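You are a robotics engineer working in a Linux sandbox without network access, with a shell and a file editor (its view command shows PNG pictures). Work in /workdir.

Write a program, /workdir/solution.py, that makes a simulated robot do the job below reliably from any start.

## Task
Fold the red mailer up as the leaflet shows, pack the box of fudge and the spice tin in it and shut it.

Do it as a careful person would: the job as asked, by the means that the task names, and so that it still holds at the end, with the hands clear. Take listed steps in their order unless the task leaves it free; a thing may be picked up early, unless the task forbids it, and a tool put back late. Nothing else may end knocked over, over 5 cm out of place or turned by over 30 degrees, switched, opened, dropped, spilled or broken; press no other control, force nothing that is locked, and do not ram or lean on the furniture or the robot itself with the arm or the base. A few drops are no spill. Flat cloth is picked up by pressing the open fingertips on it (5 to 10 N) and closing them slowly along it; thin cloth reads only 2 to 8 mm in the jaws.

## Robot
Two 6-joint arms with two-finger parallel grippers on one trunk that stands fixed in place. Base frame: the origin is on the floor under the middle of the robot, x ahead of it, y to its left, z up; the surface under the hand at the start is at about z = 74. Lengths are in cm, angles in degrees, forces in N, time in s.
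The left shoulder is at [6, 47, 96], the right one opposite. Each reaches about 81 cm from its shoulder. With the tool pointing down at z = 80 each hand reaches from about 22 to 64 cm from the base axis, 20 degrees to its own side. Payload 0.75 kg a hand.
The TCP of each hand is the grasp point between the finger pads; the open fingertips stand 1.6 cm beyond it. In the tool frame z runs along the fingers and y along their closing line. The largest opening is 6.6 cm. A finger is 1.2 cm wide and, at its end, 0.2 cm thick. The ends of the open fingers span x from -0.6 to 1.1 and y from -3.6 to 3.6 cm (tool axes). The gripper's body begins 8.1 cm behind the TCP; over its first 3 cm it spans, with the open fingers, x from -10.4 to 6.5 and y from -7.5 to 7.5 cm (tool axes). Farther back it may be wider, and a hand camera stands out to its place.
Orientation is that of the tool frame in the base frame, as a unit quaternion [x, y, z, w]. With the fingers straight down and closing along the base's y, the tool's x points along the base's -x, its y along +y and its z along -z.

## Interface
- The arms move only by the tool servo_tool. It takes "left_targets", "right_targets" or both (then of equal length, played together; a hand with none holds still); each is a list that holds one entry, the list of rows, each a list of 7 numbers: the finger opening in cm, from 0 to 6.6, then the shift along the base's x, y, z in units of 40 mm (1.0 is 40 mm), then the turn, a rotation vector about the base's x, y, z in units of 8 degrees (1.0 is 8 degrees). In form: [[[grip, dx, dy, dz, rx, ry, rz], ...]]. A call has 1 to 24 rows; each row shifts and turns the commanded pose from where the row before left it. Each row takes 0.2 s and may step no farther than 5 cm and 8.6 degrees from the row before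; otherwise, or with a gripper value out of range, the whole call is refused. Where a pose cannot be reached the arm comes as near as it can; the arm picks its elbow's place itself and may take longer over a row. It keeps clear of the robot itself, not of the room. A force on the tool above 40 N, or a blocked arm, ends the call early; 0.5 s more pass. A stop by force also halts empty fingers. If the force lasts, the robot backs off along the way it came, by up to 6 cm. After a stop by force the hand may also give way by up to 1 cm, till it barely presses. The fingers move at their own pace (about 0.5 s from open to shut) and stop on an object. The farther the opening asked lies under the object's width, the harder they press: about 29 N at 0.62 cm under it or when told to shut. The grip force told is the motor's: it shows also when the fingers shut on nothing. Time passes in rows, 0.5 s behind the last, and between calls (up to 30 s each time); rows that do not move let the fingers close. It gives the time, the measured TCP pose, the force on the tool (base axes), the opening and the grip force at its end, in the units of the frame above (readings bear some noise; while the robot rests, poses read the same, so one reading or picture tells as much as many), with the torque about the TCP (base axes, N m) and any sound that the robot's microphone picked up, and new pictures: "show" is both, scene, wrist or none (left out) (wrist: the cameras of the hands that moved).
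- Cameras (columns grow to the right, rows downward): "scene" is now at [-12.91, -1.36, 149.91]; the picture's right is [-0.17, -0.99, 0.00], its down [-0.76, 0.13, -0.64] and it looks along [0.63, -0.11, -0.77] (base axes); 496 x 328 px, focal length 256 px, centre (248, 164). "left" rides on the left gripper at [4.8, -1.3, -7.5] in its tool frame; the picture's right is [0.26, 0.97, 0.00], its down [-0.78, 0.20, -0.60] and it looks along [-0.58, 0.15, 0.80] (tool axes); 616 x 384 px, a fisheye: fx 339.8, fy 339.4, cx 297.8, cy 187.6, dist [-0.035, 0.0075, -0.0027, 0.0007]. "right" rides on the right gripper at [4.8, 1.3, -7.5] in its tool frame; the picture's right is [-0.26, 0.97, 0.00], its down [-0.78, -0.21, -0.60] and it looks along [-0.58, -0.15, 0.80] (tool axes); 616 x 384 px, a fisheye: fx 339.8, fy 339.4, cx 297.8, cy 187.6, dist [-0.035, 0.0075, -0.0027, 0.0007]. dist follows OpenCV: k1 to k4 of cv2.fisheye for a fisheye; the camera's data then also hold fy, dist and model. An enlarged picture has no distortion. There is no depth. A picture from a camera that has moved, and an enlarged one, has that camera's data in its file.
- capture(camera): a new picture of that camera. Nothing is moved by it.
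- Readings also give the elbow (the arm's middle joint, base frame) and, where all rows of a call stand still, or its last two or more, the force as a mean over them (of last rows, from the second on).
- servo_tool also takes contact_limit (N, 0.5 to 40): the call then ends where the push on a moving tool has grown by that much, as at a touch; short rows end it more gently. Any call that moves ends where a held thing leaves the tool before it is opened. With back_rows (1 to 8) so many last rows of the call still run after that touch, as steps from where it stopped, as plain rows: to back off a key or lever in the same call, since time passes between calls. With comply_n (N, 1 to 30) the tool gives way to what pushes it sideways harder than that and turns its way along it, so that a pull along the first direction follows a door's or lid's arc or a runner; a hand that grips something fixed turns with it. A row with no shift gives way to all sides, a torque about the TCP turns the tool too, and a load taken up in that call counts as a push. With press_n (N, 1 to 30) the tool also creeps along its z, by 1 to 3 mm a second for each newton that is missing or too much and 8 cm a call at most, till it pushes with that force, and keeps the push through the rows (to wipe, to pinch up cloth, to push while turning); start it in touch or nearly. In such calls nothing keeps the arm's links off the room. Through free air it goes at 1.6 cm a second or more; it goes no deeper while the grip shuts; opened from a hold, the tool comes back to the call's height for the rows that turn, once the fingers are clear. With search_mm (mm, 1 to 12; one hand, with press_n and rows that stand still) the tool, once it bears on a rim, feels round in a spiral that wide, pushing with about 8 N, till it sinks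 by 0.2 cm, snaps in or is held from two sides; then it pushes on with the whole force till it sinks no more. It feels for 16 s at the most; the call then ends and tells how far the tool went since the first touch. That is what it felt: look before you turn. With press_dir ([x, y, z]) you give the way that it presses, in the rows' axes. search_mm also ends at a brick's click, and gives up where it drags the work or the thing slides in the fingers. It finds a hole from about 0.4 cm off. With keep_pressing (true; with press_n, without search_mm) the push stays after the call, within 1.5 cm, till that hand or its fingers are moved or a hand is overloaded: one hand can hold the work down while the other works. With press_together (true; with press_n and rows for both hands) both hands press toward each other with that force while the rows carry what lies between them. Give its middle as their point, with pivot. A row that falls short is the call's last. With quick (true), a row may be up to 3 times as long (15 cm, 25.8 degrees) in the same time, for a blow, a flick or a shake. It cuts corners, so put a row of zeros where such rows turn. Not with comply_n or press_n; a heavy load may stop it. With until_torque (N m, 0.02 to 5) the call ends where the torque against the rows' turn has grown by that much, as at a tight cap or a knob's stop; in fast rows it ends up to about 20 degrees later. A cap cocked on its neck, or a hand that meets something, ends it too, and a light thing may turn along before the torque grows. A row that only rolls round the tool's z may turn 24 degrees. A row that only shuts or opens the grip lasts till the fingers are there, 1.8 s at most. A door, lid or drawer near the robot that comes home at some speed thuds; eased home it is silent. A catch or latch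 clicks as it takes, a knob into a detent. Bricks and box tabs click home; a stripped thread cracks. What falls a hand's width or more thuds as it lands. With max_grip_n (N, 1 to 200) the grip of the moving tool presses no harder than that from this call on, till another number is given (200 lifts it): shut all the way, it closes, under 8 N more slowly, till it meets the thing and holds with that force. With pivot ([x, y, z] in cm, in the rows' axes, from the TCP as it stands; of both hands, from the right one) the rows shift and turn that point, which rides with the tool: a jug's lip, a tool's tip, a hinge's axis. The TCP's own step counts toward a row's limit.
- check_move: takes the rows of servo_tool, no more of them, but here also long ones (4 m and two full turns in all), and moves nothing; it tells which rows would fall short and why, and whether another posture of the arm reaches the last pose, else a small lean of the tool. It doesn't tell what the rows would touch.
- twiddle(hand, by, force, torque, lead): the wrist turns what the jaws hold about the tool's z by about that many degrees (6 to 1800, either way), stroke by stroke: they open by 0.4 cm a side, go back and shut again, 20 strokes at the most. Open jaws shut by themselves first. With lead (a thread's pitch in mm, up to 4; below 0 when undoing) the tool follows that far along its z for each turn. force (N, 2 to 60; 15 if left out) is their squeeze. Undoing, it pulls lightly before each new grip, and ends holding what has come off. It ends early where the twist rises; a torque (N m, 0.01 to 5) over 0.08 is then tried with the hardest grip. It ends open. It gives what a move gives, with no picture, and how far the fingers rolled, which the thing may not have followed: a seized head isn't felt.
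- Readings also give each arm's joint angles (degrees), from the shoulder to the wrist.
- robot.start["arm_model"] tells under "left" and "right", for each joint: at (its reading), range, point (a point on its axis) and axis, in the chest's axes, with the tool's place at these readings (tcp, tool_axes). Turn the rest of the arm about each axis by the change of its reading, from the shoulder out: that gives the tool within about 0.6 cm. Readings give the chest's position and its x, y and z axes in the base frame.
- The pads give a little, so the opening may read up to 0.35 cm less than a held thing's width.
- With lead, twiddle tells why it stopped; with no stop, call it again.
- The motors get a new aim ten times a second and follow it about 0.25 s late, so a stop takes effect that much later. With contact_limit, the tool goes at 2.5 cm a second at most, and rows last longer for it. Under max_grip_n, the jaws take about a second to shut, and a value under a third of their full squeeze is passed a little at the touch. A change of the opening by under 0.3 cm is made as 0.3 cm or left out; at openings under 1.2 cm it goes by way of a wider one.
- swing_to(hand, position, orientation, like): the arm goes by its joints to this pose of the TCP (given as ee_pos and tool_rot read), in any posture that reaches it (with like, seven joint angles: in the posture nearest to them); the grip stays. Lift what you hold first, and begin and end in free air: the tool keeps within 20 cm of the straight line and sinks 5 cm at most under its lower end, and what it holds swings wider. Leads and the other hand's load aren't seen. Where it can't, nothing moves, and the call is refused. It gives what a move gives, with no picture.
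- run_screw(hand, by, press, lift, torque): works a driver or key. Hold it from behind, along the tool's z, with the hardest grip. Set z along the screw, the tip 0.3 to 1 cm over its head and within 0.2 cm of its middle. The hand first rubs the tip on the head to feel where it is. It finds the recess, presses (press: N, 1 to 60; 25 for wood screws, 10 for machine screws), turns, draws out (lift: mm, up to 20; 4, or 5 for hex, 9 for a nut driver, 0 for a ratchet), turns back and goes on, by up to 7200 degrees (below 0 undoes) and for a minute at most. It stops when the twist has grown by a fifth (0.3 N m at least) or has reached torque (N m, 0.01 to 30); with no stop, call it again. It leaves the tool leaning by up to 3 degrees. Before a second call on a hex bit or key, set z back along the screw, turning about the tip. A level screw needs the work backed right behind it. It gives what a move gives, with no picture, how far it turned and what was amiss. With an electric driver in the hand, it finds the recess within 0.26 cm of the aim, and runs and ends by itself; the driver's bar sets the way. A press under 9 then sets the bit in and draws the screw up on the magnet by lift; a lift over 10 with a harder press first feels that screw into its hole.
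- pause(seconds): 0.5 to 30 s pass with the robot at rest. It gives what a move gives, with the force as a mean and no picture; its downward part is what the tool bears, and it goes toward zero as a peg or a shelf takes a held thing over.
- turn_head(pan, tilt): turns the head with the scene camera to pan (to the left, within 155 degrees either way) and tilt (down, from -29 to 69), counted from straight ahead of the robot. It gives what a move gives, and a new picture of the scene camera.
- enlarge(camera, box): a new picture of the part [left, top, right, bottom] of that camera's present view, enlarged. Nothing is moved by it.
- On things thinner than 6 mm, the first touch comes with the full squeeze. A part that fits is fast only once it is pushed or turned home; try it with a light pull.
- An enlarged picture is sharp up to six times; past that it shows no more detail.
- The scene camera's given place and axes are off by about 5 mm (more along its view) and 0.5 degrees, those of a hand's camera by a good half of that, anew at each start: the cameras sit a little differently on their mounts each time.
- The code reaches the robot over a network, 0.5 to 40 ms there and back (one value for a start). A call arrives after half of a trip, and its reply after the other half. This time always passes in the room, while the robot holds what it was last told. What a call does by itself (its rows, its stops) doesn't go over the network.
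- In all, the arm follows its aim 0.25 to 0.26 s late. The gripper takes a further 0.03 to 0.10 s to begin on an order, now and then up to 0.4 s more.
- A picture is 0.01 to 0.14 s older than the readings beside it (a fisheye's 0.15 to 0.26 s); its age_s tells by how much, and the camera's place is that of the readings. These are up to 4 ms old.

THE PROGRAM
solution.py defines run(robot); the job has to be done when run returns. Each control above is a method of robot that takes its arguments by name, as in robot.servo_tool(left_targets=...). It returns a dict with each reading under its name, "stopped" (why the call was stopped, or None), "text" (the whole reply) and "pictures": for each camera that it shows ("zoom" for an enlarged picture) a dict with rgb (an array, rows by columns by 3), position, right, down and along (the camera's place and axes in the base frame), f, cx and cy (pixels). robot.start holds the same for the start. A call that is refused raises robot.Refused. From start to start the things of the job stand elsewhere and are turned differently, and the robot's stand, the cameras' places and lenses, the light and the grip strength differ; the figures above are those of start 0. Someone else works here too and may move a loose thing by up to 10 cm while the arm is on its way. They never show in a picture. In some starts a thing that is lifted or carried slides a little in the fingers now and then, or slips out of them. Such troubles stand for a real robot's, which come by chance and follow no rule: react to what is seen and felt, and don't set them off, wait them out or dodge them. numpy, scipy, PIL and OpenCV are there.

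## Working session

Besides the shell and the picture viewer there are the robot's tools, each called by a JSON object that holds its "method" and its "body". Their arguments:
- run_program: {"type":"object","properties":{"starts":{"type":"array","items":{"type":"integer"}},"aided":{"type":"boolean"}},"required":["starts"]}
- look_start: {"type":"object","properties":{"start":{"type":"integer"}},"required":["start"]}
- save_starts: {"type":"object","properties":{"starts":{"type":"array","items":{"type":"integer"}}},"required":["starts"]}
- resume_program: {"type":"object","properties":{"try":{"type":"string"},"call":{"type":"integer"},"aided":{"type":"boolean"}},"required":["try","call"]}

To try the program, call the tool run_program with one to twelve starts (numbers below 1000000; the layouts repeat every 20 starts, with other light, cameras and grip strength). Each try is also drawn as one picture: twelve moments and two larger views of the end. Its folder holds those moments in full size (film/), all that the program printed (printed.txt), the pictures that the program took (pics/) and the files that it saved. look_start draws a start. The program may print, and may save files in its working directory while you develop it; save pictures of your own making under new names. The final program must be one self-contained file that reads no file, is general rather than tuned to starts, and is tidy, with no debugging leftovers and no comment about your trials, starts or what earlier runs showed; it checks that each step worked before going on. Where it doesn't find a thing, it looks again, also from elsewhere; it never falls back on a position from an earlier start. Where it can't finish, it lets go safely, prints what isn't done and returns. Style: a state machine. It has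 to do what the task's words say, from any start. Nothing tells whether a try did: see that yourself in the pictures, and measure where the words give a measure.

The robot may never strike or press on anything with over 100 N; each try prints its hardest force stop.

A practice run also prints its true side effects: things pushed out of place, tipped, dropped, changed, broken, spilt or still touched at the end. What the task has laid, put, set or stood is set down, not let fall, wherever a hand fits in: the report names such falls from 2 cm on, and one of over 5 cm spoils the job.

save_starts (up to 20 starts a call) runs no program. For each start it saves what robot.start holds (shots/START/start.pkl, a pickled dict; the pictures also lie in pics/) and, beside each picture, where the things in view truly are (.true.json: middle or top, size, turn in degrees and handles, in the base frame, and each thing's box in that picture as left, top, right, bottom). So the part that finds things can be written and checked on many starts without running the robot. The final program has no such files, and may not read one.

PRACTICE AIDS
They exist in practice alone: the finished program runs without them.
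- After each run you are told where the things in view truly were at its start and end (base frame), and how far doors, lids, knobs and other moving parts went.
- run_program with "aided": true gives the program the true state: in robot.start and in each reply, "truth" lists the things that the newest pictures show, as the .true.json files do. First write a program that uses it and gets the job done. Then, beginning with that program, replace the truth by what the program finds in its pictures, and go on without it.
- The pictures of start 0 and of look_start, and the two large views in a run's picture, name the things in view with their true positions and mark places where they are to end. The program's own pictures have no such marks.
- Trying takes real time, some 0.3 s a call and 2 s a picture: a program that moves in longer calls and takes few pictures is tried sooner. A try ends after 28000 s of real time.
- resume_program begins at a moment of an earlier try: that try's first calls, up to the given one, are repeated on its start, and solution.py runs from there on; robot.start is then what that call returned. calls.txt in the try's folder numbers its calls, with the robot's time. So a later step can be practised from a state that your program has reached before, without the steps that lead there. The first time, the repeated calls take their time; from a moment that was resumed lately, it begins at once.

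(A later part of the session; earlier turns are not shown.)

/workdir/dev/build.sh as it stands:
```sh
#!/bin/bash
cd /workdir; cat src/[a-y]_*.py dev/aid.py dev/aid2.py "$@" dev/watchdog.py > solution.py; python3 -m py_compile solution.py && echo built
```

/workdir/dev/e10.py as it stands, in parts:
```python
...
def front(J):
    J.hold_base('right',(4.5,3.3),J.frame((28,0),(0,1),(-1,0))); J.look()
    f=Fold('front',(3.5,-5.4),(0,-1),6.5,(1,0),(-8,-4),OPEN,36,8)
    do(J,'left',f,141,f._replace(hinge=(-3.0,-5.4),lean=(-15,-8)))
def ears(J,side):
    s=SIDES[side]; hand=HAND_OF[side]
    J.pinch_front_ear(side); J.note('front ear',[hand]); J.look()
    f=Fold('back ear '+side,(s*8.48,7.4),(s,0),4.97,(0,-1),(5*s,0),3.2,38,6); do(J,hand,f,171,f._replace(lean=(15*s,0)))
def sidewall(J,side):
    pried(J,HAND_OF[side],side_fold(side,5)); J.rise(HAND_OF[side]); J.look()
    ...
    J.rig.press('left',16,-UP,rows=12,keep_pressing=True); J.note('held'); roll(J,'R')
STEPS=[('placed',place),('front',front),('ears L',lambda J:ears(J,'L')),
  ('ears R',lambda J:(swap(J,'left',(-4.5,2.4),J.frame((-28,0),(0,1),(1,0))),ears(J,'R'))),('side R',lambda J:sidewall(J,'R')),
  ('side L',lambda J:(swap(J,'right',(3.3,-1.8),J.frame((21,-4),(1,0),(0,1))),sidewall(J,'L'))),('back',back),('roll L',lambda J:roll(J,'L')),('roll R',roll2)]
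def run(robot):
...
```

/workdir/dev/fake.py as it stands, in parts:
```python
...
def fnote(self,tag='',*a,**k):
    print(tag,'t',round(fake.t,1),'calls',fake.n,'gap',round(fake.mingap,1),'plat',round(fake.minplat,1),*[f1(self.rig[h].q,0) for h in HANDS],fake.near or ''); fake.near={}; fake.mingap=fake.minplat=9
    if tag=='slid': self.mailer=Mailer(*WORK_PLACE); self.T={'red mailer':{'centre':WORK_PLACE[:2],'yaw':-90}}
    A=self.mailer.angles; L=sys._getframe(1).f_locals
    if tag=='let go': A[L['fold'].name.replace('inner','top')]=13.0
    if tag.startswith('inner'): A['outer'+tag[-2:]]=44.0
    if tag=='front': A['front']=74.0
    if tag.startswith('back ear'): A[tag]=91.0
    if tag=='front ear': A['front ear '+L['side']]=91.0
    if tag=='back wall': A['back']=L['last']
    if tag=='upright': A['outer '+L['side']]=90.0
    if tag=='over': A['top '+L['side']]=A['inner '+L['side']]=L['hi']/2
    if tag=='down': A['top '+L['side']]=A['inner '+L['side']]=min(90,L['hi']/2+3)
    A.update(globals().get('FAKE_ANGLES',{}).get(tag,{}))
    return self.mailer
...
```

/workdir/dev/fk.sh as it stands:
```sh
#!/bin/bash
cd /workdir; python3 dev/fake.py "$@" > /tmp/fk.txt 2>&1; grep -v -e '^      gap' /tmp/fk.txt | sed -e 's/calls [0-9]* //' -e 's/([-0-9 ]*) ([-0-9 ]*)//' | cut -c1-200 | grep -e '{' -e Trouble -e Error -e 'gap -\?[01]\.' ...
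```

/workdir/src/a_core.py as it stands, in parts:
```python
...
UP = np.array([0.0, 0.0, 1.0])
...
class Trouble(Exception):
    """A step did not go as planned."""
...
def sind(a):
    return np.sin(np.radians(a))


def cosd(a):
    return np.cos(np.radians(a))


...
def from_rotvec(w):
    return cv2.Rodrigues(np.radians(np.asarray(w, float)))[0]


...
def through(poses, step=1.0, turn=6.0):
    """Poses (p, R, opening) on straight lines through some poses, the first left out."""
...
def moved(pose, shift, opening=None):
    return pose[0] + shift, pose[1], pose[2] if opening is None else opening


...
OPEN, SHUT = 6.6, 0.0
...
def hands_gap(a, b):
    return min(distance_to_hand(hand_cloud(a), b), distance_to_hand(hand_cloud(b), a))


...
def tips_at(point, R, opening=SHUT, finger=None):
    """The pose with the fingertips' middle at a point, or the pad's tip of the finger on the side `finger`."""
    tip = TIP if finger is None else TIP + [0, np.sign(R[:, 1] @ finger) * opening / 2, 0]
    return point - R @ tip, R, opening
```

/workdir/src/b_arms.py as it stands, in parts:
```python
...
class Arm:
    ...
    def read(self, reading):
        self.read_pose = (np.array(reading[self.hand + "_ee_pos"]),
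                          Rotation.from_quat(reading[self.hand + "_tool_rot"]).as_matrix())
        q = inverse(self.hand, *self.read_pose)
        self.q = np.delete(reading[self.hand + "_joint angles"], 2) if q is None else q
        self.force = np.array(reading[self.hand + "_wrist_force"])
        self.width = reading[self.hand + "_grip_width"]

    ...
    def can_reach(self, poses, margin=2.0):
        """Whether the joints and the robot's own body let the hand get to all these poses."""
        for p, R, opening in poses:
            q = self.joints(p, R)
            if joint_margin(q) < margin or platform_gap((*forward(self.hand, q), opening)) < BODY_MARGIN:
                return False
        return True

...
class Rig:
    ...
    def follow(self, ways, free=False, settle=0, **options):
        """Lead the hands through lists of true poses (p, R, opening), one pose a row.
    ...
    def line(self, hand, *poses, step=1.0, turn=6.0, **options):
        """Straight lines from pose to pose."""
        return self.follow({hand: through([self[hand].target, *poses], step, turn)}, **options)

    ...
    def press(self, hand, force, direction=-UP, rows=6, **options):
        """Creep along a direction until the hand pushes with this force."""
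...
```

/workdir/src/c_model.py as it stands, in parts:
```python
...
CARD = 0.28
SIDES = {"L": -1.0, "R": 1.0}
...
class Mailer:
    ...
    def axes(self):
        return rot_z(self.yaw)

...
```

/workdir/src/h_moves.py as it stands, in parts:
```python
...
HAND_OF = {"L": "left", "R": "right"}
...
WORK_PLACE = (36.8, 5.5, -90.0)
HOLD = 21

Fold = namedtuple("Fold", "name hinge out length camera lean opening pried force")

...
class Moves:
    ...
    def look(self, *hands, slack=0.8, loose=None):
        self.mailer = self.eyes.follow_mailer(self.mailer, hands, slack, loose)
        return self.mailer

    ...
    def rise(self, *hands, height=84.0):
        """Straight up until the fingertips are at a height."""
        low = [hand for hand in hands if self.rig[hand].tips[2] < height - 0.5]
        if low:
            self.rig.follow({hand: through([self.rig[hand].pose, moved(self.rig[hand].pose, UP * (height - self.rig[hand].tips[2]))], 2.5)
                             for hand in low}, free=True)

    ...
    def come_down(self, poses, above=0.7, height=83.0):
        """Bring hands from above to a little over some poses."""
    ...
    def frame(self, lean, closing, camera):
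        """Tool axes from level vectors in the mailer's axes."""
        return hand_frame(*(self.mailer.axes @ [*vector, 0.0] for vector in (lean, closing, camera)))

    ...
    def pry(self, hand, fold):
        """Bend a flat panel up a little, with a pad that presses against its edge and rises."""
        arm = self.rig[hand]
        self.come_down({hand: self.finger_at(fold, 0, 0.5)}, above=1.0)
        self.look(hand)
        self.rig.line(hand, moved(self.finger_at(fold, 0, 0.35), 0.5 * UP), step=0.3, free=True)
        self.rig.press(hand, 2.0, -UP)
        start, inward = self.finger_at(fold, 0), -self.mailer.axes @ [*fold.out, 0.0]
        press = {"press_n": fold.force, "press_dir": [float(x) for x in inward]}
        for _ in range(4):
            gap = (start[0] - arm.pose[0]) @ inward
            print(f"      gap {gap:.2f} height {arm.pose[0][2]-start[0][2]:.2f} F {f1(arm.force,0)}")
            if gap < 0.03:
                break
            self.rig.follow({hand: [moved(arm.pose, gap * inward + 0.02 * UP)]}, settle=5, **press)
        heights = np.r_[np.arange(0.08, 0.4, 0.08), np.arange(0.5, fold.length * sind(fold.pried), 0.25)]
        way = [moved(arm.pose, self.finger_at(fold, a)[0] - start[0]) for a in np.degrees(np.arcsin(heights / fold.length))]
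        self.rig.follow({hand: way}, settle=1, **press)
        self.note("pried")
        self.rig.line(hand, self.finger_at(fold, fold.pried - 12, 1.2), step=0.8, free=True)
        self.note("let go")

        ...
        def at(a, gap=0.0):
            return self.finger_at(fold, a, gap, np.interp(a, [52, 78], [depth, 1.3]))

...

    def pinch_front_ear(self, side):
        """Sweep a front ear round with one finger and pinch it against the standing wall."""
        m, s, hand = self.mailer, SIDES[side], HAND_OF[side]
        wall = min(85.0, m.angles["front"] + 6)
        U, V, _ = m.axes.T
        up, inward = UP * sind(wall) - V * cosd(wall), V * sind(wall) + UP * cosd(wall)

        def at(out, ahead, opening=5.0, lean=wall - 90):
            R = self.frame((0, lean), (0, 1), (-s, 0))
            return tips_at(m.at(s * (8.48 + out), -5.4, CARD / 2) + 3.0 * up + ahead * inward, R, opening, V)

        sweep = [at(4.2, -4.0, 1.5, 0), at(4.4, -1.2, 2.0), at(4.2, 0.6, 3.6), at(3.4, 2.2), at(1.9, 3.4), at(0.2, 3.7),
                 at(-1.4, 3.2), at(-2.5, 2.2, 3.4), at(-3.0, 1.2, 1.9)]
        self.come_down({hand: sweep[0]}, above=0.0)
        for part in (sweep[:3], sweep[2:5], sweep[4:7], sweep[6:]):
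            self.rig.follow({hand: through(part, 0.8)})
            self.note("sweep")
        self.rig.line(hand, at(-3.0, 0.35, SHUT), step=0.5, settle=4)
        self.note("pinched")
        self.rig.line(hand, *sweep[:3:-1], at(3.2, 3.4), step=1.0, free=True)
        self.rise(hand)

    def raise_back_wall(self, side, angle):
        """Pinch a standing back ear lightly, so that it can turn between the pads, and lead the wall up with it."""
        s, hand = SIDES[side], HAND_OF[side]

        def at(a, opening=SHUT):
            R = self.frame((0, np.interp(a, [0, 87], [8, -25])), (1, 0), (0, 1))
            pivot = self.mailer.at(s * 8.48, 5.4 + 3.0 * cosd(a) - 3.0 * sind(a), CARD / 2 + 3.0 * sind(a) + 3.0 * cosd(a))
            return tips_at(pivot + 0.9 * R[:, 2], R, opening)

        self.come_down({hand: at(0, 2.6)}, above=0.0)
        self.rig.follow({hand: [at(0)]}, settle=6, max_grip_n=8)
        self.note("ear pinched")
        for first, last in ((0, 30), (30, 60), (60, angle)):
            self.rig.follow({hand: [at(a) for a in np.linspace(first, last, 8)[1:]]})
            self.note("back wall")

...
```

{"method": "run_program", "body": {"starts": [13,20], "aided": true}}

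```text
start 13: the program ran to its end; ended at 176 s after 132 calls; force stops 0; side effects: gift mailer is still touched; picture: runs/020_start13/film.png
truly, at the start (base frame, cm): red mailer middle [33.2, 8.8, 74.1], turned -50.0 degrees; box of fudge middle [48.3, -19.3, 74.9], turned 10.0 degrees; red mailer inside top [33.5, 9.1, 74.3], turned -50.0 degrees; spice tin middle [59.1, -10.1, 74.9], turned -24.0 degrees; red mailer left back ear middle [32.8, 22.6, 74.1], turned to 0.0 degrees (shut 90.0, open 0.0); red mailer back wall middle [39.9, 14.4, 74.1], turned to -0.0 degrees (shut 90.0, open 0.0); red mailer left lid wing middle [40.0, 27.5, 74.1], turned to 0.0 degrees (shut 90.0, open 0.0); red mailer lid middle [46.4, 19.8, 74.1], turned to -0.0 degrees (shut 90.0, open 0.0); red mailer left outer wall middle [25.5, 18.2, 74.1], turned to -0.0 degrees (shut 90.0, open 0.0); red mailer right front ear middle [33.5, -5.0, 74.1], turned to -0.0 degrees (shut 90.0, open 0.0); red mailer left wall top middle [23.2, 20.9, 74.1], turned to 0.0 degrees (shut 90.0, open 0.0); red mailer tuck flap middle [52.6, 24.9, 74.1], turned to -0.0 degrees (shut 90.0, open 0.0); red mailer left inner wall middle [20.9, 23.6, 74.1], turned to 0.0 degrees (shut 90.0, open 0.0); red mailer right back ear middle [46.7, 5.9, 74.1], turned to 0.0 degrees (shut 90.0, open 0.0); red mailer right wall top middle [43.2, -3.2, 74.1], turned to 0.0 degrees (shut 90.0, open 0.0); red mailer right inner wall middle [45.4, -6.0, 74.1], turned to 0.0 degrees (shut 90.0, open 0.0)
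truly, at the end (base frame, cm): red mailer middle [38.5, 4.8, 74.1], turned -93.0 degrees; box of fudge middle [48.3, -19.3, 74.9], turned 10.0 degrees; red mailer inside top [38.9, 4.8, 74.3], turned -93.0 degrees; spice tin middle [59.7, -11.1, 74.9], turned -17.0 degrees; red mailer right front ear middle [31.5, -5.7, 77.1], turned to -1.3 degrees (shut 90.0, open 0.0); red mailer left back ear middle [47.4, 13.1, 76.5], turned to 86.2 degrees (shut 90.0, open 0.0); red mailer left outer wall middle [39.0, 16.9, 74.1], turned to 0.0 degrees (shut 90.0, open 0.0); red mailer back wall middle [47.2, 4.4, 74.2], turned to 0.0 degrees (shut 90.0, open 0.0); red mailer left wall top middle [39.2, 20.5, 74.2], turned to 0.8 degrees (shut 90.0, open 0.0); red mailer left front ear middle [32.6, 16.0, 77.1], turned to 0.6 degrees (shut 90.0, open 0.0); red mailer front wall middle [32.0, 5.1, 77.2], turned to 70.4 degrees (shut 90.0, open 0.0); red mailer right outer wall middle [38.0, -7.3, 74.2], turned to 0.0 degrees (shut 90.0, open 0.0); red mailer right wall top middle [37.8, -10.8, 74.2], turned to -0.0 degrees (shut 90.0, open 0.0); red mailer right inner wall middle [37.6, -14.4, 74.2], turned to 0.0 degrees (shut 90.0, open 0.0); red mailer left inner wall middle [39.4, 24.0, 74.2], turned to 0.0 degrees (shut 90.0, open 0.0); red mailer left lid wing middle [56.1, 14.2, 74.2], turned to 0.1 degrees (shut 90.0, open 0.0)
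truly, parts that move: red mailer left back ear turns from 90 (shut) to 0 (open) degrees: 0 at the start, 0 to 163.8 on the way, 86.2 at the end; red mailer back wall turns from 90 (shut) to 0 (open) degrees: -0 at the start, -0 to -0 on the way, 0 at the end; red mailer left lid wing turns from 90 (shut) to 0 (open) degrees: 0 at the start, 0 to 0.1 on the way, 0.1 at the end; red mailer lid turns from 90 (shut) to 0 (open) degrees: -0 at the start, -0.1 to -0 on the way, -0 at the end; red mailer left outer wall turns from 90 (shut) to 0 (open) degrees: -0 at the start, -5 to -0 on the way, 0 at the end; red mailer right front ear turns from 90 (shut) to 0 (open) degrees: -0 at the start, -4.4 to -0 on the way, -1.3 at the end; red mailer left wall top turns from 90 (shut) to 0 (open) degrees: 0 at the start, -0.1 to 3.6 on the way, 0.8 at the end; red mailer tuck flap turns from 90 (shut) to 0 (open) degrees: -0 at the start, -0 to -0 on the way, 0 at the end

start 20: the program ran to its end; ended at 201 s after 152 calls; force stops 0; side effects: gift mailer is still touched; picture: runs/020_start20/film.png
truly, at the start (base frame, cm): red mailer middle [37.1, 13.8, 74.1], turned -60.0 degrees; box of fudge middle [46.4, -17.6, 74.9], turned 20.0 degrees; red mailer inside top [37.4, 14.0, 74.3], turned -60.0 degrees; spice tin middle [61.3, -19.2, 74.9], turned -130.0 degrees; red mailer front wall middle [29.6, 9.5, 74.1], turned to 0.0 degrees (shut 90.0, open 0.0); red mailer left front ear middle [24.3, 19.0, 74.1], turned to -0.0 degrees (shut 90.0, open 0.0); red mailer left outer wall middle [31.0, 24.3, 74.1], turned to -0.0 degrees (shut 90.0, open 0.0); red mailer left wall top middle [29.3, 27.4, 74.1], turned to 0.0 degrees (shut 90.0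, open 0.0); red mailer back wall middle [44.6, 18.1, 74.1], turned to -0.0 degrees (shut 90.0, open 0.0); red mailer left back ear middle [39.0, 27.4, 74.1], turned to 0.0 degrees (shut 90.0, open 0.0); red mailer left inner wall middle [27.5, 30.4, 74.1], turned to 0.0 degrees (shut 90.0, open 0.0); red mailer right front ear middle [35.1, 0.1, 74.1], turned to -0.0 degrees (shut 90.0, open 0.0); red mailer right outer wall middle [43.1, 3.3, 74.1], turned to -0.0 degrees (shut 90.0, open 0.0); red mailer right back ear middle [49.9, 8.6, 74.1], turned to 0.0 degrees (shut 90.0, open 0.0); red mailer right wall top middle [44.9, 0.2, 74.1], turned to 0.0 degrees (shut 90.0, open 0.0); red mailer lid middle [51.9, 22.3, 74.1], turned to -0.0 degrees (shut 90.0, open 0.0)
truly, at the end (base frame, cm): red mailer middle [37.3, 6.0, 74.1], turned -94.0 degrees; box of fudge middle [46.4, -17.6, 74.9], turned 20.0 degrees; red mailer inside top [37.7, 6.0, 74.3], turned -94.0 degrees; spice tin middle [61.3, -19.2, 74.9], turned -130.0 degrees; red mailer right front ear middle [30.1, -4.4, 77.0], turned to -1.2 degrees (shut 90.0, open 0.0); red mailer left back ear middle [46.4, 13.9, 76.5], turned to 89.1 degrees (shut 90.0, open 0.0); red mailer left outer wall middle [38.1, 18.1, 74.1], turned to 0.0 degrees (shut 90.0, open 0.0); red mailer back wall middle [46.0, 5.4, 74.2], turned to 0.0 degrees (shut 90.0, open 0.0); red mailer left wall top middle [38.4, 21.6, 74.2], turned to 0.9 degrees (shut 90.0, open 0.0); red mailer left front ear middle [31.6, 17.3, 77.1], turned to 0.7 degrees (shut 90.0, open 0.0); red mailer right outer wall middle [36.5, -6.1, 74.2], turned to 0.0 degrees (shut 90.0, open 0.0); red mailer right wall top middle [36.3, -9.7, 74.2],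 turned to -0.0 degrees (shut 90.0, open 0.0); red mailer front wall middle [30.8, 6.4, 77.2], turned to 69.7 degrees (shut 90.0, open 0.0); red mailer right inner wall middle [36.0, -13.2, 74.2], turned to 0.0 degrees (shut 90.0, open 0.0); red mailer left inner wall middle [38.6, 25.2, 74.2], turned to 0.0 degrees (shut 90.0, open 0.0); red mailer left lid wing middle [55.1, 14.9, 74.2], turned to 0.0 degrees (shut 90.0, open 0.0)
truly, parts that move: red mailer front wall turns from 90 (shut) to 0 (open) degrees: 0 at the start, 0 to 135.7 on the way, 69.7 at the end; red mailer left front ear turns from 90 (shut) to 0 (open) degrees: -0 at the start, -2.1 to 10.9 on the way, 0.7 at the end; red mailer left outer wall turns from 90 (shut) to 0 (open) degrees: -0 at the start, -4.1 to -0 on the way, 0 at the end; red mailer left wall top turns from 90 (shut) to 0 (open) degrees: 0 at the start, -0.1 to 3 on the way, 0.9 at the end; red mailer back wall turns from 90 (shut) to 0 (open) degrees: -0 at the start, -0 to -0 on the way, 0 at the end; red mailer left back ear turns from 90 (shut) to 0 (open) degrees: 0 at the start, 0 to 168.7 on the way, 89.1 at the end; red mailer left inner wall turns from 90 (shut) to 0 (open) degrees: 0 at the start, 0 to 0.2 on the way, 0 at the end; red mailer right front ear turns from 90 (shut) to 0 (open) degrees: -0 at the start, -2.1 to -0 on the way, -1.2 at the end
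```

```bash
cd /workdir && for s in 13 20; do echo == $s; sed -n '/MARK placed/,$p' runs/020_start$s/log.txt | grep -v -e '^   look' -e '^  File' -e '^ t=[0-9.]*$' | cut -c1-220; done
```

```text
== 13
#### MARK placed t 61.4 call 37
      gap 0.29 height 0.23 F (-3 6 7)
      gap -0.03 height 0.17 F (-8 5 6)
pried t=81.3 | l (31.23 2.33 3.60) e(0.00 0.00 0.00) F(-1 0 -1) g6.56 | r (40.83 1.48 0.50) e(0.63 0.02 -0.02) F(-1 -3 24) g0.00 || M=(38.0, 5.7, 74.1, -88.0, 0) | front 1.7
let go t=83.1 | l (27.61 2.27 2.89) e(0.00 0.00 0.00) F(2 -4 -2) g6.56
      gap 0.27 height 0.23 F (-2 4 7)
      gap -0.02 height 0.19 F (-8 7 6)
pried t=97.4 | l (29.53 2.11 2.89) e(0.00 0.00 0.00) F(-11 2 -2) g6.60 | front 25.1
let go t=98.6 | l (29.55 2.40 3.29) e(0.00 0.00 0.00) F(2 -4 -2) g6.58 || M=(38.1, 5.8, 74.1, -89.0, 0) | front 7.5
under the edge t=102.4 | l (28.71 8.73 0.94) e(-0.20 -0.04 0.08) F(-3 3 1) g6.58 | front 6.6
lifted t=105.8 | l (31.15 8.61 5.14) e(-0.81 -0.20 -0.30) F(-8 5 3) g6.60 | front 51.7
creased t=109.3 | l (38.89 8.74 4.36) e(-0.22 -0.46 0.39) F(-7 3 5) g6.60 | front 137.2 | front ear L -4.4 | front ear R -4.4
front t=112.7 | l (32.25 8.67 10.04) e(0.00 0.00 0.00) F(0 1 -3) g6.56 | front 70.6 | front ear L -1.1 | front ear R -1.1
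#### MARK front t 113.8 call 81
sweep t=118.9 | l (29.73 18.67 2.67) e(-0.20 0.07 -0.11) F(-3 4 1) g3.62 | front 91.7 | front ear L 9.6
sweep t=120.7 | l (31.57 16.67 3.16) e(-0.45 0.31 -0.09) F(-8 6 3) g4.90 | r (41.02 1.45 0.60) e(0.81 -0.00 0.07) F(2 -1 25) g0.00 || M=(38.3, 5.8, 74.4, -90.0, 1) | back ear R 1.3 | front 121.5 | front ear L 10.6 | oute
sweep t=122.7 | l (31.71 13.14 3.32) e(-0.21 0.09 0.10) F(-3 4 2) g4.96 || M=(38.4, 5.8, 74.1, -91.0, 0) | front ear L 0.9 | outer L -0.0 | outer R 0.7 | top L 1.0
sweep t=124.0 | l (31.40 11.43 3.19) e(-0.13 -0.01 0.07) F(-2 3 0) g1.85 | front 98.8
pinched t=125.8 | l (31.49 11.38 3.19) e(-0.14 -0.06 0.06) F(-3 3 1) g0.00 | front 91.1
front ear t=130.1 | l (31.92 17.68 9.90) e(0.00 0.00 0.00) F(-1 0 -2) g4.97 || M=(38.5, 5.9, 74.1, -92.0, 0) | front 70.8
      gap 0.26 height 0.07 F (-1 2 9)
      gap -0.04 height 0.10 F (-7 9 6)
pried t=144.6 | l (46.05 17.12 2.60) e(0.00 0.00 0.00) F(-2 10 2) g3.31 | r (41.07 1.39 0.48) e(0.86 -0.07 -0.05) F(0 -4 24) g0.00 || M=(38.6, 5.9, 74.1, -93.0, 0) | back ear L 27.9
let go t=146.0 | l (45.12 17.28 2.48) e(0.00 0.00 0.00) F(2 -3 -2) g3.17 | back ear L 9.0
under the edge t=149.2 | l (45.77 17.77 1.22) e(0.14 0.11 0.40) F(-4 4 1) g3.19
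lifted t=152.4 | l (45.79 15.77 4.24) e(0.22 0.26 0.13) F(-3 3 1) g3.19 | back ear L 54.3
creased t=157.0 | l (45.71 9.18 1.88) e(0.29 -0.18 0.62) F(-3 2 2) g3.16 | back ear L 163.8
back ear L t=160.5 | l (45.74 14.29 10.01) e(0.00 0.00 0.00) F(-0 -1 -2) g3.17 | back ear L 86.3
#### MARK ears L t 161.7 call 124
Traceback (most recent call last):
<run_path>.Trouble: the right hand cannot reach [28.7 -7.6 78.1]
== 20
#### MARK placed t 66.0 call 40
      gap 0.30 height 0.37 F (0 1 5)
      gap -0.49 height 0.51 F (-6 3 1)
pried t=85.5 | l (36.05 1.87 5.46) e(0.00 0.00 0.00) F(-9 9 -4) g6.43 | r (40.95 1.88 0.50) e(0.43 0.13 -0.04) F(-1 -2 22) g0.00 || M=(36.7, 6.7, 74.1, -88.0, 0)
let go t=88.7 | l (28.09 2.51 1.64) e(0.00 0.00 0.00) F(2 -4 -2) g6.56
      gap 0.20 height 0.38 F (-2 5 9)
      gap -0.18 height 0.35 F (-9 6 6)
pried t=102.5 | l (31.36 2.50 3.89) e(0.00 0.00 0.00) F(-1 1 -2) g6.56 | r (41.14 1.86 0.52) e(0.61 0.10 -0.03) F(1 -1 22) g0.00 || M=(37.0, 6.7, 74.1, -89.0, 0) | front 4.6
let go t=104.2 | l (28.07 2.34 2.93) e(0.00 0.00 0.00) F(3 -5 -2) g6.56
      gap 0.41 height 0.35 F (-2 5 7)
      gap -0.27 height 0.30 F (-9 7 7)
pried t=117.8 | l (30.16 2.20 3.52) e(0.00 0.00 0.00) F(-10 4 0) g6.60 || M=(37.1, 6.7, 74.1, -88.0, 0) | front 33.7
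let go t=119.1 | l (29.66 2.89 3.31) e(0.00 0.00 0.00) F(2 -4 -2) g6.56 | front 13.2
under the edge t=123.0 | l (29.10 8.82 0.92) e(-0.09 0.01 0.03) F(-2 3 2) g6.56
lifted t=126.0 | l (31.07 8.86 4.45) e(-0.82 0.00 -0.43) F(-6 2 -1) g6.60 | front 47.0
creased t=129.5 | l (38.89 8.98 4.42) e(-0.30 -0.26 0.45) F(-5 2 5) g6.60 | front 135.7 | front ear L -2.1 | front ear R -2.1
front t=132.7 | l (32.37 8.83 10.12) e(0.00 0.00 0.00) F(-0 -0 -2) g6.56 | front 69.9 | front ear L -1.3 | front ear R -1.3
#### MARK front t 133.8 call 98
sweep t=138.6 | l (29.95 18.70 2.73) e(0.02 0.03 -0.02) F(-2 3 1) g3.57 | front 89.9 | front ear L 9.2
sweep t=140.3 | l (31.79 16.80 3.05) e(-0.22 0.37 -0.21) F(-6 6 1) g4.93 | r (41.35 1.78 0.57) e(0.81 0.02 0.02) F(1 -2 22) g0.00 || M=(37.4, 6.8, 74.3, -90.0, 1) | back ear R 1.1 | front 117.5 | front ear L 10.9 | outer
sweep t=142.2 | l (31.88 12.99 3.36) e(-0.00 -0.11 0.14) F(-4 4 1) g5.00 || M=(37.4, 6.7, 74.1, -91.0, 0) | front 119.1 | front ear L 1.3 | outer L -0.0 | top L 1.1
sweep t=143.6 | l (31.56 11.35 3.22) e(0.10 -0.15 0.11) F(-2 4 1) g1.87 | front 96.6
pinched t=145.3 | l (31.67 11.26 3.19) e(0.10 -0.24 0.05) F(-2 2 2) g0.00 | front 89.0
front ear t=149.4 | l (32.10 17.51 9.98) e(0.00 0.00 0.00) F(-0 0 -2) g5.00 || M=(37.7, 6.9, 74.1, -93.0, 0) | front 70.0 | front ear L 0.7 | outer R 0.3
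      gap 0.29 height 0.29 F (-4 4 6)
      gap 0.06 height 0.31 F (-6 10 7)
      gap 0.05 height 0.31 F (-6 10 6)
      gap 0.04 height 0.31 F (-5 9 7)
pried t=169.6 | l (46.30 16.99 2.94) e(0.00 0.00 0.00) F(-2 9 1) g3.40 | r (41.41 1.69 0.50) e(0.87 -0.07 -0.05) F(2 -3 24) g0.00 | back ear L 30.4
let go t=171.0 | l (45.50 17.21 2.35) e(0.00 0.00 0.00) F(4 -3 -1) g3.20 | back ear L 10.5
under the edge t=174.1 | l (46.39 17.56 1.02) e(0.28 0.13 0.19) F(-3 4 1) g3.23
lifted t=177.2 | l (46.35 15.38 4.23) e(0.36 0.19 0.19) F(-3 4 1) g3.23 | back ear L 57.8
creased t=181.7 | l (46.00 8.99 1.85) e(0.34 -0.21 0.58) F(-1 2 1) g3.20 | back ear L 168.7
back ear L t=185.2 | l (46.15 14.08 10.10) e(0.00 0.00 0.00) F(0 1 -2) g3.20 | back ear L 89.1
#### MARK ears L t 186.3 call 144
Traceback (most recent call last):
<run_path>.Trouble: the right hand cannot reach [28.  -7.  78.1]
```

```bash
cd /workdir && python3 - <<'EOF'
s=open('src/h_moves.py').read()
a=s.index('    def pinch_front_ear'); b=s.index('    def raise_back_wall')
new='''    def ear_sweep(self, side, camera, lean):
        """Poses that sweep a front ear round with one finger and end pinching it to the standing wall."""
        m, s = self.mailer, SIDES[side]
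        _, V, _ = m.axes.T
        up, inward = UP * sind(EAR_WALL) - V * cosd(EAR_WALL), V * sind(EAR_WALL) + UP * cosd(EAR_WALL)
        R = from_rotvec((90 - EAR_WALL) * m.axes[:, 0]) @ self.frame((s * lean, 0), (0, 1), (s * camera, 0))
        return [tips_at(m.at(s * (8.48 + out), -5.4, CARD / 2) + 3.0 * up + ahead * inward, R, opening, V)
                for out, ahead, opening in ((4.0, -2.8, 1.5), (4.0, -0.8, 2.0), (3.9, 0.8, 3.6), (3.2, 2.2, 5.0), (1.8, 3.3, 5.0), (0.2, 3.6, 5.0),
                                            (-1.4, 3.1, 5.0), (-2.4, 2.2, 3.6), (-2.9, 1.2, 2.0), (-2.9, 0.3, SHUT))]

    def plan_front_ears(self):
        """A posture for each hand in which both reach their sweeps and keep apart."""
        options = {}
        for side, hand in HAND_OF.items():
            postures = [(-1, lean) for lean in (15, 8, 22, 0, 30)] + [(1, lean) for lean in (22, 30, 15, 36)]
            options[side] = [posture for posture in postures for sweep in [self.ear_sweep(side, *posture)]
                             if self.rig[hand].can_reach(sweep + [moved(sweep[0], 7 * UP), moved(sweep[-1], 7 * UP)], 4)]
        for _, left, right in sorted((i + k, a, b) for i, a in enumerate(options["L"]) for k, b in enumerate(options["R"])):
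            a, b = self.ear_sweep("L", *left), self.ear_sweep("R", *right)
            if min(hands_gap(moved(x, height * UP), y) for own, other in ((a, b), (b, a)) for x, y in [(own[-2], other[-1])] for height in (0, 3, 7)) > 1.0:
                return {"L": left, "R": right}
        raise Trouble("found no way to fold the front ears")

    def pinch_front_wall(self, side, posture):
        """Take hold of the standing front wall and keep it nearly upright."""
        hand, V = HAND_OF[side], self.mailer.axes[:, 1]
        hold = moved(self.ear_sweep(side, *posture)[-1], -0.3 * V)
        self.come_down({hand: moved(hold, -1.0 * V, 5.0)}, above=0.0)
        self.rig.line(hand, moved(hold, 0, 1.5), hold, step=0.5, settle=4)

    def fold_front_ear(self, side, posture):
        hand, sweep = HAND_OF[side], self.ear_sweep(side, *posture)
        self.come_down({hand: sweep[0]}, above=0.0)
        for part in (sweep[:4], sweep[3:7], sweep[6:9]):
            self.rig.follow({hand: through(part, 0.8)})
            self.note("sweep")
        self.rig.line(hand, sweep[-1], step=0.5, settle=4)
        self.note("pinched")

    def release_front_wall(self, side, posture):
        hand, sweep = HAND_OF[side], self.ear_sweep(side, *posture)
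        self.rig.line(hand, sweep[-2], moved(sweep[-2], 2.0 * self.mailer.axes[:, 1], OPEN), step=0.7, free=True)
        self.rise(hand)

'''
s=s[:a]+new+s[b:]
s=s.replace("HOLD = 21\n","HOLD = 21\nEAR_WALL = 85.0\n")
s=s.replace('''        self.rig.press(hand, 2.0, -UP)
''','''        self.rig.press(hand, 3.0, -UP, rows=9)
''')
s=s.replace('''        heights = np.r_[np.arange(0.08, 0.4, 0.08), np.arange(0.5, fold.length * sind(fold.pried), 0.25)]
''','''        heights = np.r_[0.12, 0.28, np.arange(0.55, fold.length * sind(fold.pried), 0.4)]
''')
open('src/h_moves.py','w').write(s)
s=open('dev/e10.py').read()
s=s.replace('''    J.pinch_front_ear(side); J.note('front ear',[hand]); J.look()
''','')
s=s.replace('''def sidewall(''','''def front_ears(J):
    P=J.plan_front_ears(); print(P)
    J.pinch_front_wall('L',P['L']); J.note('wall held'); J.rise('right'); J.look()
    J.fold_front_ear('R',P['R'])
    J.release_front_wall('L',P['L']); J.look()
    J.fold_front_ear('L',P['L'])
    J.release_front_wall('R',P['R']); J.note('front ear R'); J.release_front_wall('L',P['L']); J.note('front ear L'); J.look()
def sidewall(''')
s=s.replace("('ears L',lambda J:ears(J,'L')),","('front ears',front_ears),")
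s=s.replace("sidewall(J,'L'))),","ears(J,'L'),sidewall(J,'L'))),")
s=s.replace("(-8,-4),OPEN,36,8)","(-8,-4),OPEN,36,9)")
open('dev/e10.py','w').write(s)
s=open('dev/fake.py').read()
s=s.replace("    if tag=='front ear': A['front ear '+L['side']]=91.0\n","    if tag.startswith('front ear '): A[tag]=91.0; A['front']=70.0\n    if tag=='wall held': A['front']=85.0\n    if tag=='pinched': A['front ear '+L['side']]=172.0\n")
s=s.replace("A['front']=74.0","A['front']=70.0")
open('dev/fake.py','w').write(s)
EOF
dev/build.sh dev/e10.py && dev/fk.sh 13 x; grep "^{" /tmp/fk.txt
```

```text
built
pried t 20.7 gap 0.6 plat 2.5  
let go t 22.2 gap 0.7 plat 2.4  
under the edge t 26.0 gap 1.9 plat 1.5  
{'L': (-1, 15), 'R': (-1, 15)}
wall held t 40.1 gap 5.5 plat 4.7  {'l:front': -0.8, 'l:front ear L': -0.0}
sweep t 46.9 gap 6.7 plat 2.3  {'r:front ear R': -0.4}
pinched t 52.4 gap 3.5 plat 5.6  {'r:front': -0.4, 'r:front ear R': -0.1}
sweep t 60.3 gap 3.5 plat 2.3  {'l:front': -0.1, 'l:front ear L': -0.4}
pinched t 65.8 gap 3.5 plat 5.8  {'l:front': -0.4, 'l:front ear L': -0.1}
front ear R t 68.6 gap 3.5 plat 5.8  {'r:front': -0.4, 'r:front ear R': -0.4}
front ear L t 71.4 gap 3.5 plat 5.8  {'l:front': -0.9, 'l:front ear L': -0.5}
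pried t 152.9 gap 6.8 plat 4.7  {'r:front ear R': -0.1}
ear pinched t 193.6 gap 6.2 plat 4.7  {'l:back ear L': -0.2}
back wall t 195.7 gap 4.2 plat 4.7  {'l:back ear L': -0.2}
back wall t 197.8 gap 0.8 plat 4.7  {'l:back ear L': -0.2}
back wall t 199.9 gap 0.7 plat 4.7  {'l:back ear L': -0.2, 'l:front ear L': 0.5}
let go of base t 201.4 gap 0.7 plat 4.7  {'r:front ear R': -0.1}
straddling t 206.3 gap 1.5 plat 5.0  {'r:back ear R': 0.4, 'r:front ear R': 0.4}
clamped t 210.5 gap 2.0 plat 5.0  {'r:back ear R': -0.2, 'r:front ear R': -0.2}
released t 213.7 gap 2.0 plat 5.0  {'l:back ear L': -0.2, 'l:front ear L': 0.5}
behind the side wall t 241.4 gap 9 plat 5.0  {'l:inner L': 0.4}
upright t 244.5 gap 8.9 plat 5.0  {'l:inner L': -0.6}
over t 246.2 gap 5.6 plat 5.0  {'l:inner L': -0.6}
over t 248.3 gap 4.0 plat 5.0  {'l:inner L': -0.9}
down t 250.4 gap 3.2 plat 5.0  {'l:inner L': -0.7, 'l:outer L': 0.2}
down t 252.3 gap 1.5 plat 5.0  {'l:outer L': 0.2, 'l:inner L': -0.6, 'l:top L': 0.2}
deep t 253.4 gap 1.6 plat 5.0  {'l:outer L': 0.2, 'l:top L': 0.2, 'l:inner L': 0.3, 'l:back ear L': 0.5, 'l:front ear L': 0.5}
rolled t 255.3 gap 2.0 plat 5.0  {'l:back ear L': -0.1, 'l:front ear L': -0.2, 'l:outer L': -0.5, 'l:top L': -0.5, 'l:inner L': -0.5}
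held t 258.2 gap 2.0 plat 5.0  {'l:back ear L': -0.2, 'l:front ear L': -0.2, 'l:outer L': -0.5, 'l:top L': -0.5, 'l:inner L': -0.5}
released t 261.6 gap 2.0 plat 5.0  {'r:back ear R': -0.2, 'r:front ear R': -0.2}
behind the side wall t 289.3 gap 9 plat 5.1  {'r:inner R': 0.4}
upright t 292.4 gap 8.7 plat 5.1  {'r:inner R': -0.6}
over t 294.1 gap 5.6 plat 5.1  {'r:inner R': -0.6}
over t 296.2 gap 4.0 plat 5.1  {'r:inner R': -0.9}
down t 298.3 gap 2.4 plat 5.1  {'r:inner R': -0.7, 'r:outer R': 0.2}
down t 300.2 gap 1.5 plat 5.1  {'r:outer R': 0.2, 'r:inner R': -0.6, 'r:top R': 0.2}
deep t 301.3 gap 1.6 plat 5.1  {'r:outer R': 0.2, 'r:top R': 0.2, 'r:inner R': 0.3, 'r:back ear R': 0.5, 'r:front ear R': 0.5}
rolled t 303.2 gap 2.0 plat 5.1  {'r:back ear R': -0.1, 'r:front ear R': -0.2, 'r:outer R': -0.5, 'r:top R': -0.5, 'r:inner R': -0.5}
rolled t 303.2 calls 148 gap 2.0 plat 5.1 (51 33 102 -10 40 -122) (58 46 74 -8 55 -117) {'r:back ear
{'L': (-1, 15), 'R': (-1, 15)}
```

{"method": "run_program", "body": {"starts": [13,20], "aided": true}}

```text
start 13: the program ran to its end; ended at 239 s after 190 calls; force stops 0; side effects: gift mailer is still touched; picture: runs/021_start13/film.png
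truly, at the start (base frame, cm): red mailer middle [33.2, 8.8, 74.1], turned -50.0 degrees; box of fudge middle [48.3, -19.3, 74.9], turned 10.0 degrees; red mailer inside top [33.5, 9.1, 74.3], turned -50.0 degrees; spice tin middle [59.1, -10.1, 74.9], turned -24.0 degrees; red mailer left back ear middle [32.8, 22.6, 74.1], turned to 0.0 degrees (shut 90.0, open 0.0); red mailer back wall middle [39.9, 14.4, 74.1], turned to -0.0 degrees (shut 90.0, open 0.0); red mailer left lid wing middle [40.0, 27.5, 74.1], turned to 0.0 degrees (shut 90.0, open 0.0); red mailer lid middle [46.4, 19.8, 74.1], turned to -0.0 degrees (shut 90.0, open 0.0); red mailer left outer wall middle [25.5, 18.2, 74.1], turned to -0.0 degrees (shut 90.0, open 0.0); red mailer right front ear middle [33.5, -5.0, 74.1], turned to -0.0 degrees (shut 90.0, open 0.0); red mailer left wall top middle [23.2, 20.9, 74.1], turned to 0.0 degrees (shut 90.0, open 0.0); red mailer tuck flap middle [52.6, 24.9, 74.1], turned to -0.0 degrees (shut 90.0, open 0.0); red mailer left inner wall middle [20.9, 23.6, 74.1], turned to 0.0 degrees (shut 90.0, open 0.0); red mailer right back ear middle [46.7, 5.9, 74.1], turned to 0.0 degrees (shut 90.0, open 0.0); red mailer right wall top middle [43.2, -3.2, 74.1], turned to 0.0 degrees (shut 90.0, open 0.0); red mailer right inner wall middle [45.4, -6.0, 74.1], turned to 0.0 degrees (shut 90.0, open 0.0)
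truly, at the end (base frame, cm): red mailer middle [39.4, 4.9, 74.1], turned -87.0 degrees; box of fudge middle [48.3, -19.4, 74.9], turned 11.0 degrees; red mailer inside top [39.8, 4.9, 74.3], turned -87.0 degrees; spice tin middle [59.2, -10.4, 74.9], turned -25.0 degrees; red mailer left outer wall middle [38.7, 16.9, 74.2], turned to 0.0 degrees (shut 90.0, open 0.0); red mailer left front ear middle [34.8, 12.7, 77.9], turned to 99.3 degrees (shut 90.0, open 0.0); red mailer left back ear middle [47.3, 16.2, 74.2], turned to 0.2 degrees (shut 90.0, open 0.0); red mailer back wall middle [48.1, 5.4, 74.2], turned to 0.0 degrees (shut 90.0, open 0.0); red mailer front wall middle [33.0, 4.5, 77.2], turned to 70.8 degrees (shut 90.0, open 0.0); red mailer left wall top middle [38.5, 20.5, 74.2], turned to 0.0 degrees (shut 90.0, open 0.0); red mailer right inner wall middle [40.5, -14.3, 74.4], turned to -1.2 degrees (shut 90.0, open 0.0); red mailer right wall top middle [40.3, -10.8, 74.2], turned to 4.6 degrees (shut 90.0, open 0.0); red mailer left inner wall middle [38.3, 24.0, 74.2], turned to 0.1 degrees (shut 90.0, open 0.0); red mailer right outer wall middle [40.1, -7.2, 74.1], turned to -0.0 degrees (shut 90.0, open 0.0); red mailer right front ear middle [35.7, -3.3, 77.9], turned to 103.3 degrees (shut 90.0, open 0.0); red mailer right back ear middle [48.4, -3.3, 76.5], turned to 86.1 degrees (shut 90.0, open 0.0)
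truly, parts that move: red mailer left back ear turns from 90 (shut) to 0 (open) degrees: 0 at the start, 0 to 0.2 on the way, 0.2 at the end; red mailer back wall turns from 90 (shut) to 0 (open) degrees: -0 at the start, -0 to 0.2 on the way, 0 at the end; red mailer left lid wing turns from 90 (shut) to 0 (open) degrees: 0 at the start, 0 to 0.2 on the way, 0.2 at the end; red mailer lid turns from 90 (shut) to 0 (open) degrees: -0 at the start, -0 to 0.1 on the way, -0 at the end; red mailer left outer wall turns from 90 (shut) to 0 (open) degrees: -0 at the start, -0 to 0.2 on the way, 0 at the end; red mailer right front ear turns from 90 (shut) to 0 (open) degrees: -0 at the start, -4.3 to 172 on the way, 103.3 at the end; red mailer left wall top turns from 90 (shut) to 0 (open) degrees: 0 at the start, -0.1 to 0 on the way, 0 at the end; red mailer tuck flap turns from 90 (shut) to 0 (open) degrees: -0 at the start, -0 to -0 on the way, 0 at the end

start 20: the program ran to its end; ended at 242 s after 192 calls; force stops 0; side effects: gift mailer is still touched; picture: runs/021_start20/film.png
truly, at the start (base frame, cm): red mailer middle [37.1, 13.8, 74.1], turned -60.0 degrees; box of fudge middle [46.4, -17.6, 74.9], turned 20.0 degrees; red mailer inside top [37.4, 14.0, 74.3], turned -60.0 degrees; spice tin middle [61.3, -19.2, 74.9], turned -130.0 degrees; red mailer front wall middle [29.6, 9.5, 74.1], turned to 0.0 degrees (shut 90.0, open 0.0); red mailer left front ear middle [24.3, 19.0, 74.1], turned to -0.0 degrees (shut 90.0, open 0.0); red mailer left outer wall middle [31.0, 24.3, 74.1], turned to -0.0 degrees (shut 90.0, open 0.0); red mailer left wall top middle [29.3, 27.4, 74.1], turned to 0.0 degrees (shut 90.0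, open 0.0); red mailer back wall middle [44.6, 18.1, 74.1], turned to -0.0 degrees (shut 90.0, open 0.0); red mailer left back ear middle [39.0, 27.4, 74.1], turned to 0.0 degrees (shut 90.0, open 0.0); red mailer left inner wall middle [27.5, 30.4, 74.1], turned to 0.0 degrees (shut 90.0, open 0.0); red mailer right front ear middle [35.1, 0.1, 74.1], turned to -0.0 degrees (shut 90.0, open 0.0); red mailer right outer wall middle [43.1, 3.3, 74.1], turned to -0.0 degrees (shut 90.0, open 0.0); red mailer right back ear middle [49.9, 8.6, 74.1], turned to 0.0 degrees (shut 90.0, open 0.0); red mailer right wall top middle [44.9, 0.2, 74.1], turned to 0.0 degrees (shut 90.0, open 0.0); red mailer lid middle [51.9, 22.3, 74.1], turned to -0.0 degrees (shut 90.0, open 0.0)
truly, at the end (base frame, cm): red mailer middle [36.9, 5.3, 74.1], turned -86.0 degrees; box of fudge middle [42.1, -21.6, 74.9], turned 20.0 degrees; red mailer inside top [37.3, 5.3, 74.3], turned -86.0 degrees; spice tin middle [61.3, -19.2, 74.9], turned -130.0 degrees; red mailer left outer wall middle [36.1, 17.4, 74.2], turned to 0.0 degrees (shut 90.0, open 0.0); red mailer left back ear middle [44.7, 16.7, 74.2], turned to 0.1 degrees (shut 90.0, open 0.0); red mailer back wall middle [45.6, 5.8, 74.2], turned to 0.0 degrees (shut 90.0, open 0.0); red mailer left wall top middle [35.9, 20.9, 74.2], turned to -0.0 degrees (shut 90.0, open 0.0); red mailer right inner wall middle [38.2, -13.9, 74.4], turned to -0.6 degrees (shut 90.0, open 0.0); red mailer left front ear middle [27.8, 15.6, 74.8], turned to 0.0 degrees (shut 90.0, open 0.0); red mailer front wall middle [28.4, 4.7, 74.8], turned to 11.6 degrees (shut 90.0, open 0.0); red mailer right wall top middle [37.9, -10.4, 74.2], turned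 to 3.5 degrees (shut 90.0, open 0.0); red mailer left inner wall middle [35.7, 24.5, 74.2], turned to 0.1 degrees (shut 90.0, open 0.0); red mailer right outer wall middle [37.7, -6.8, 74.1], turned to -0.0 degrees (shut 90.0, open 0.0); red mailer right back ear middle [46.0, -2.9, 76.5], turned to 82.6 degrees (shut 90.0, open 0.0); red mailer left lid wing middle [53.4, 16.5, 74.2], turned to 0.1 degrees (shut 90.0, open 0.0)
truly, parts that move: red mailer front wall turns from 90 (shut) to 0 (open) degrees: 0 at the start, 0 to 31.1 on the way, 11.6 at the end; red mailer left front ear turns from 90 (shut) to 0 (open) degrees: -0 at the start, -0 to -0 on the way, 0 at the end; red mailer left outer wall turns from 90 (shut) to 0 (open) degrees: -0 at the start, -0 to 0.2 on the way, 0 at the end; red mailer left wall top turns from 90 (shut) to 0 (open) degrees: 0 at the start, -0.1 to 0 on the way, -0 at the end; red mailer back wall turns from 90 (shut) to 0 (open) degrees: -0 at the start, -0 to -0 on the way, 0 at the end; red mailer left back ear turns from 90 (shut) to 0 (open) degrees: 0 at the start, 0 to 0.1 on the way, 0.1 at the end; red mailer left inner wall turns from 90 (shut) to 0 (open) degrees: 0 at the start, 0 to 0.1 on the way, 0.1 at the end; red mailer right front ear turns from 90 (shut) to 0 (open) degrees: -0 at the start, -0 to -0 on the way, 0 at the end
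```

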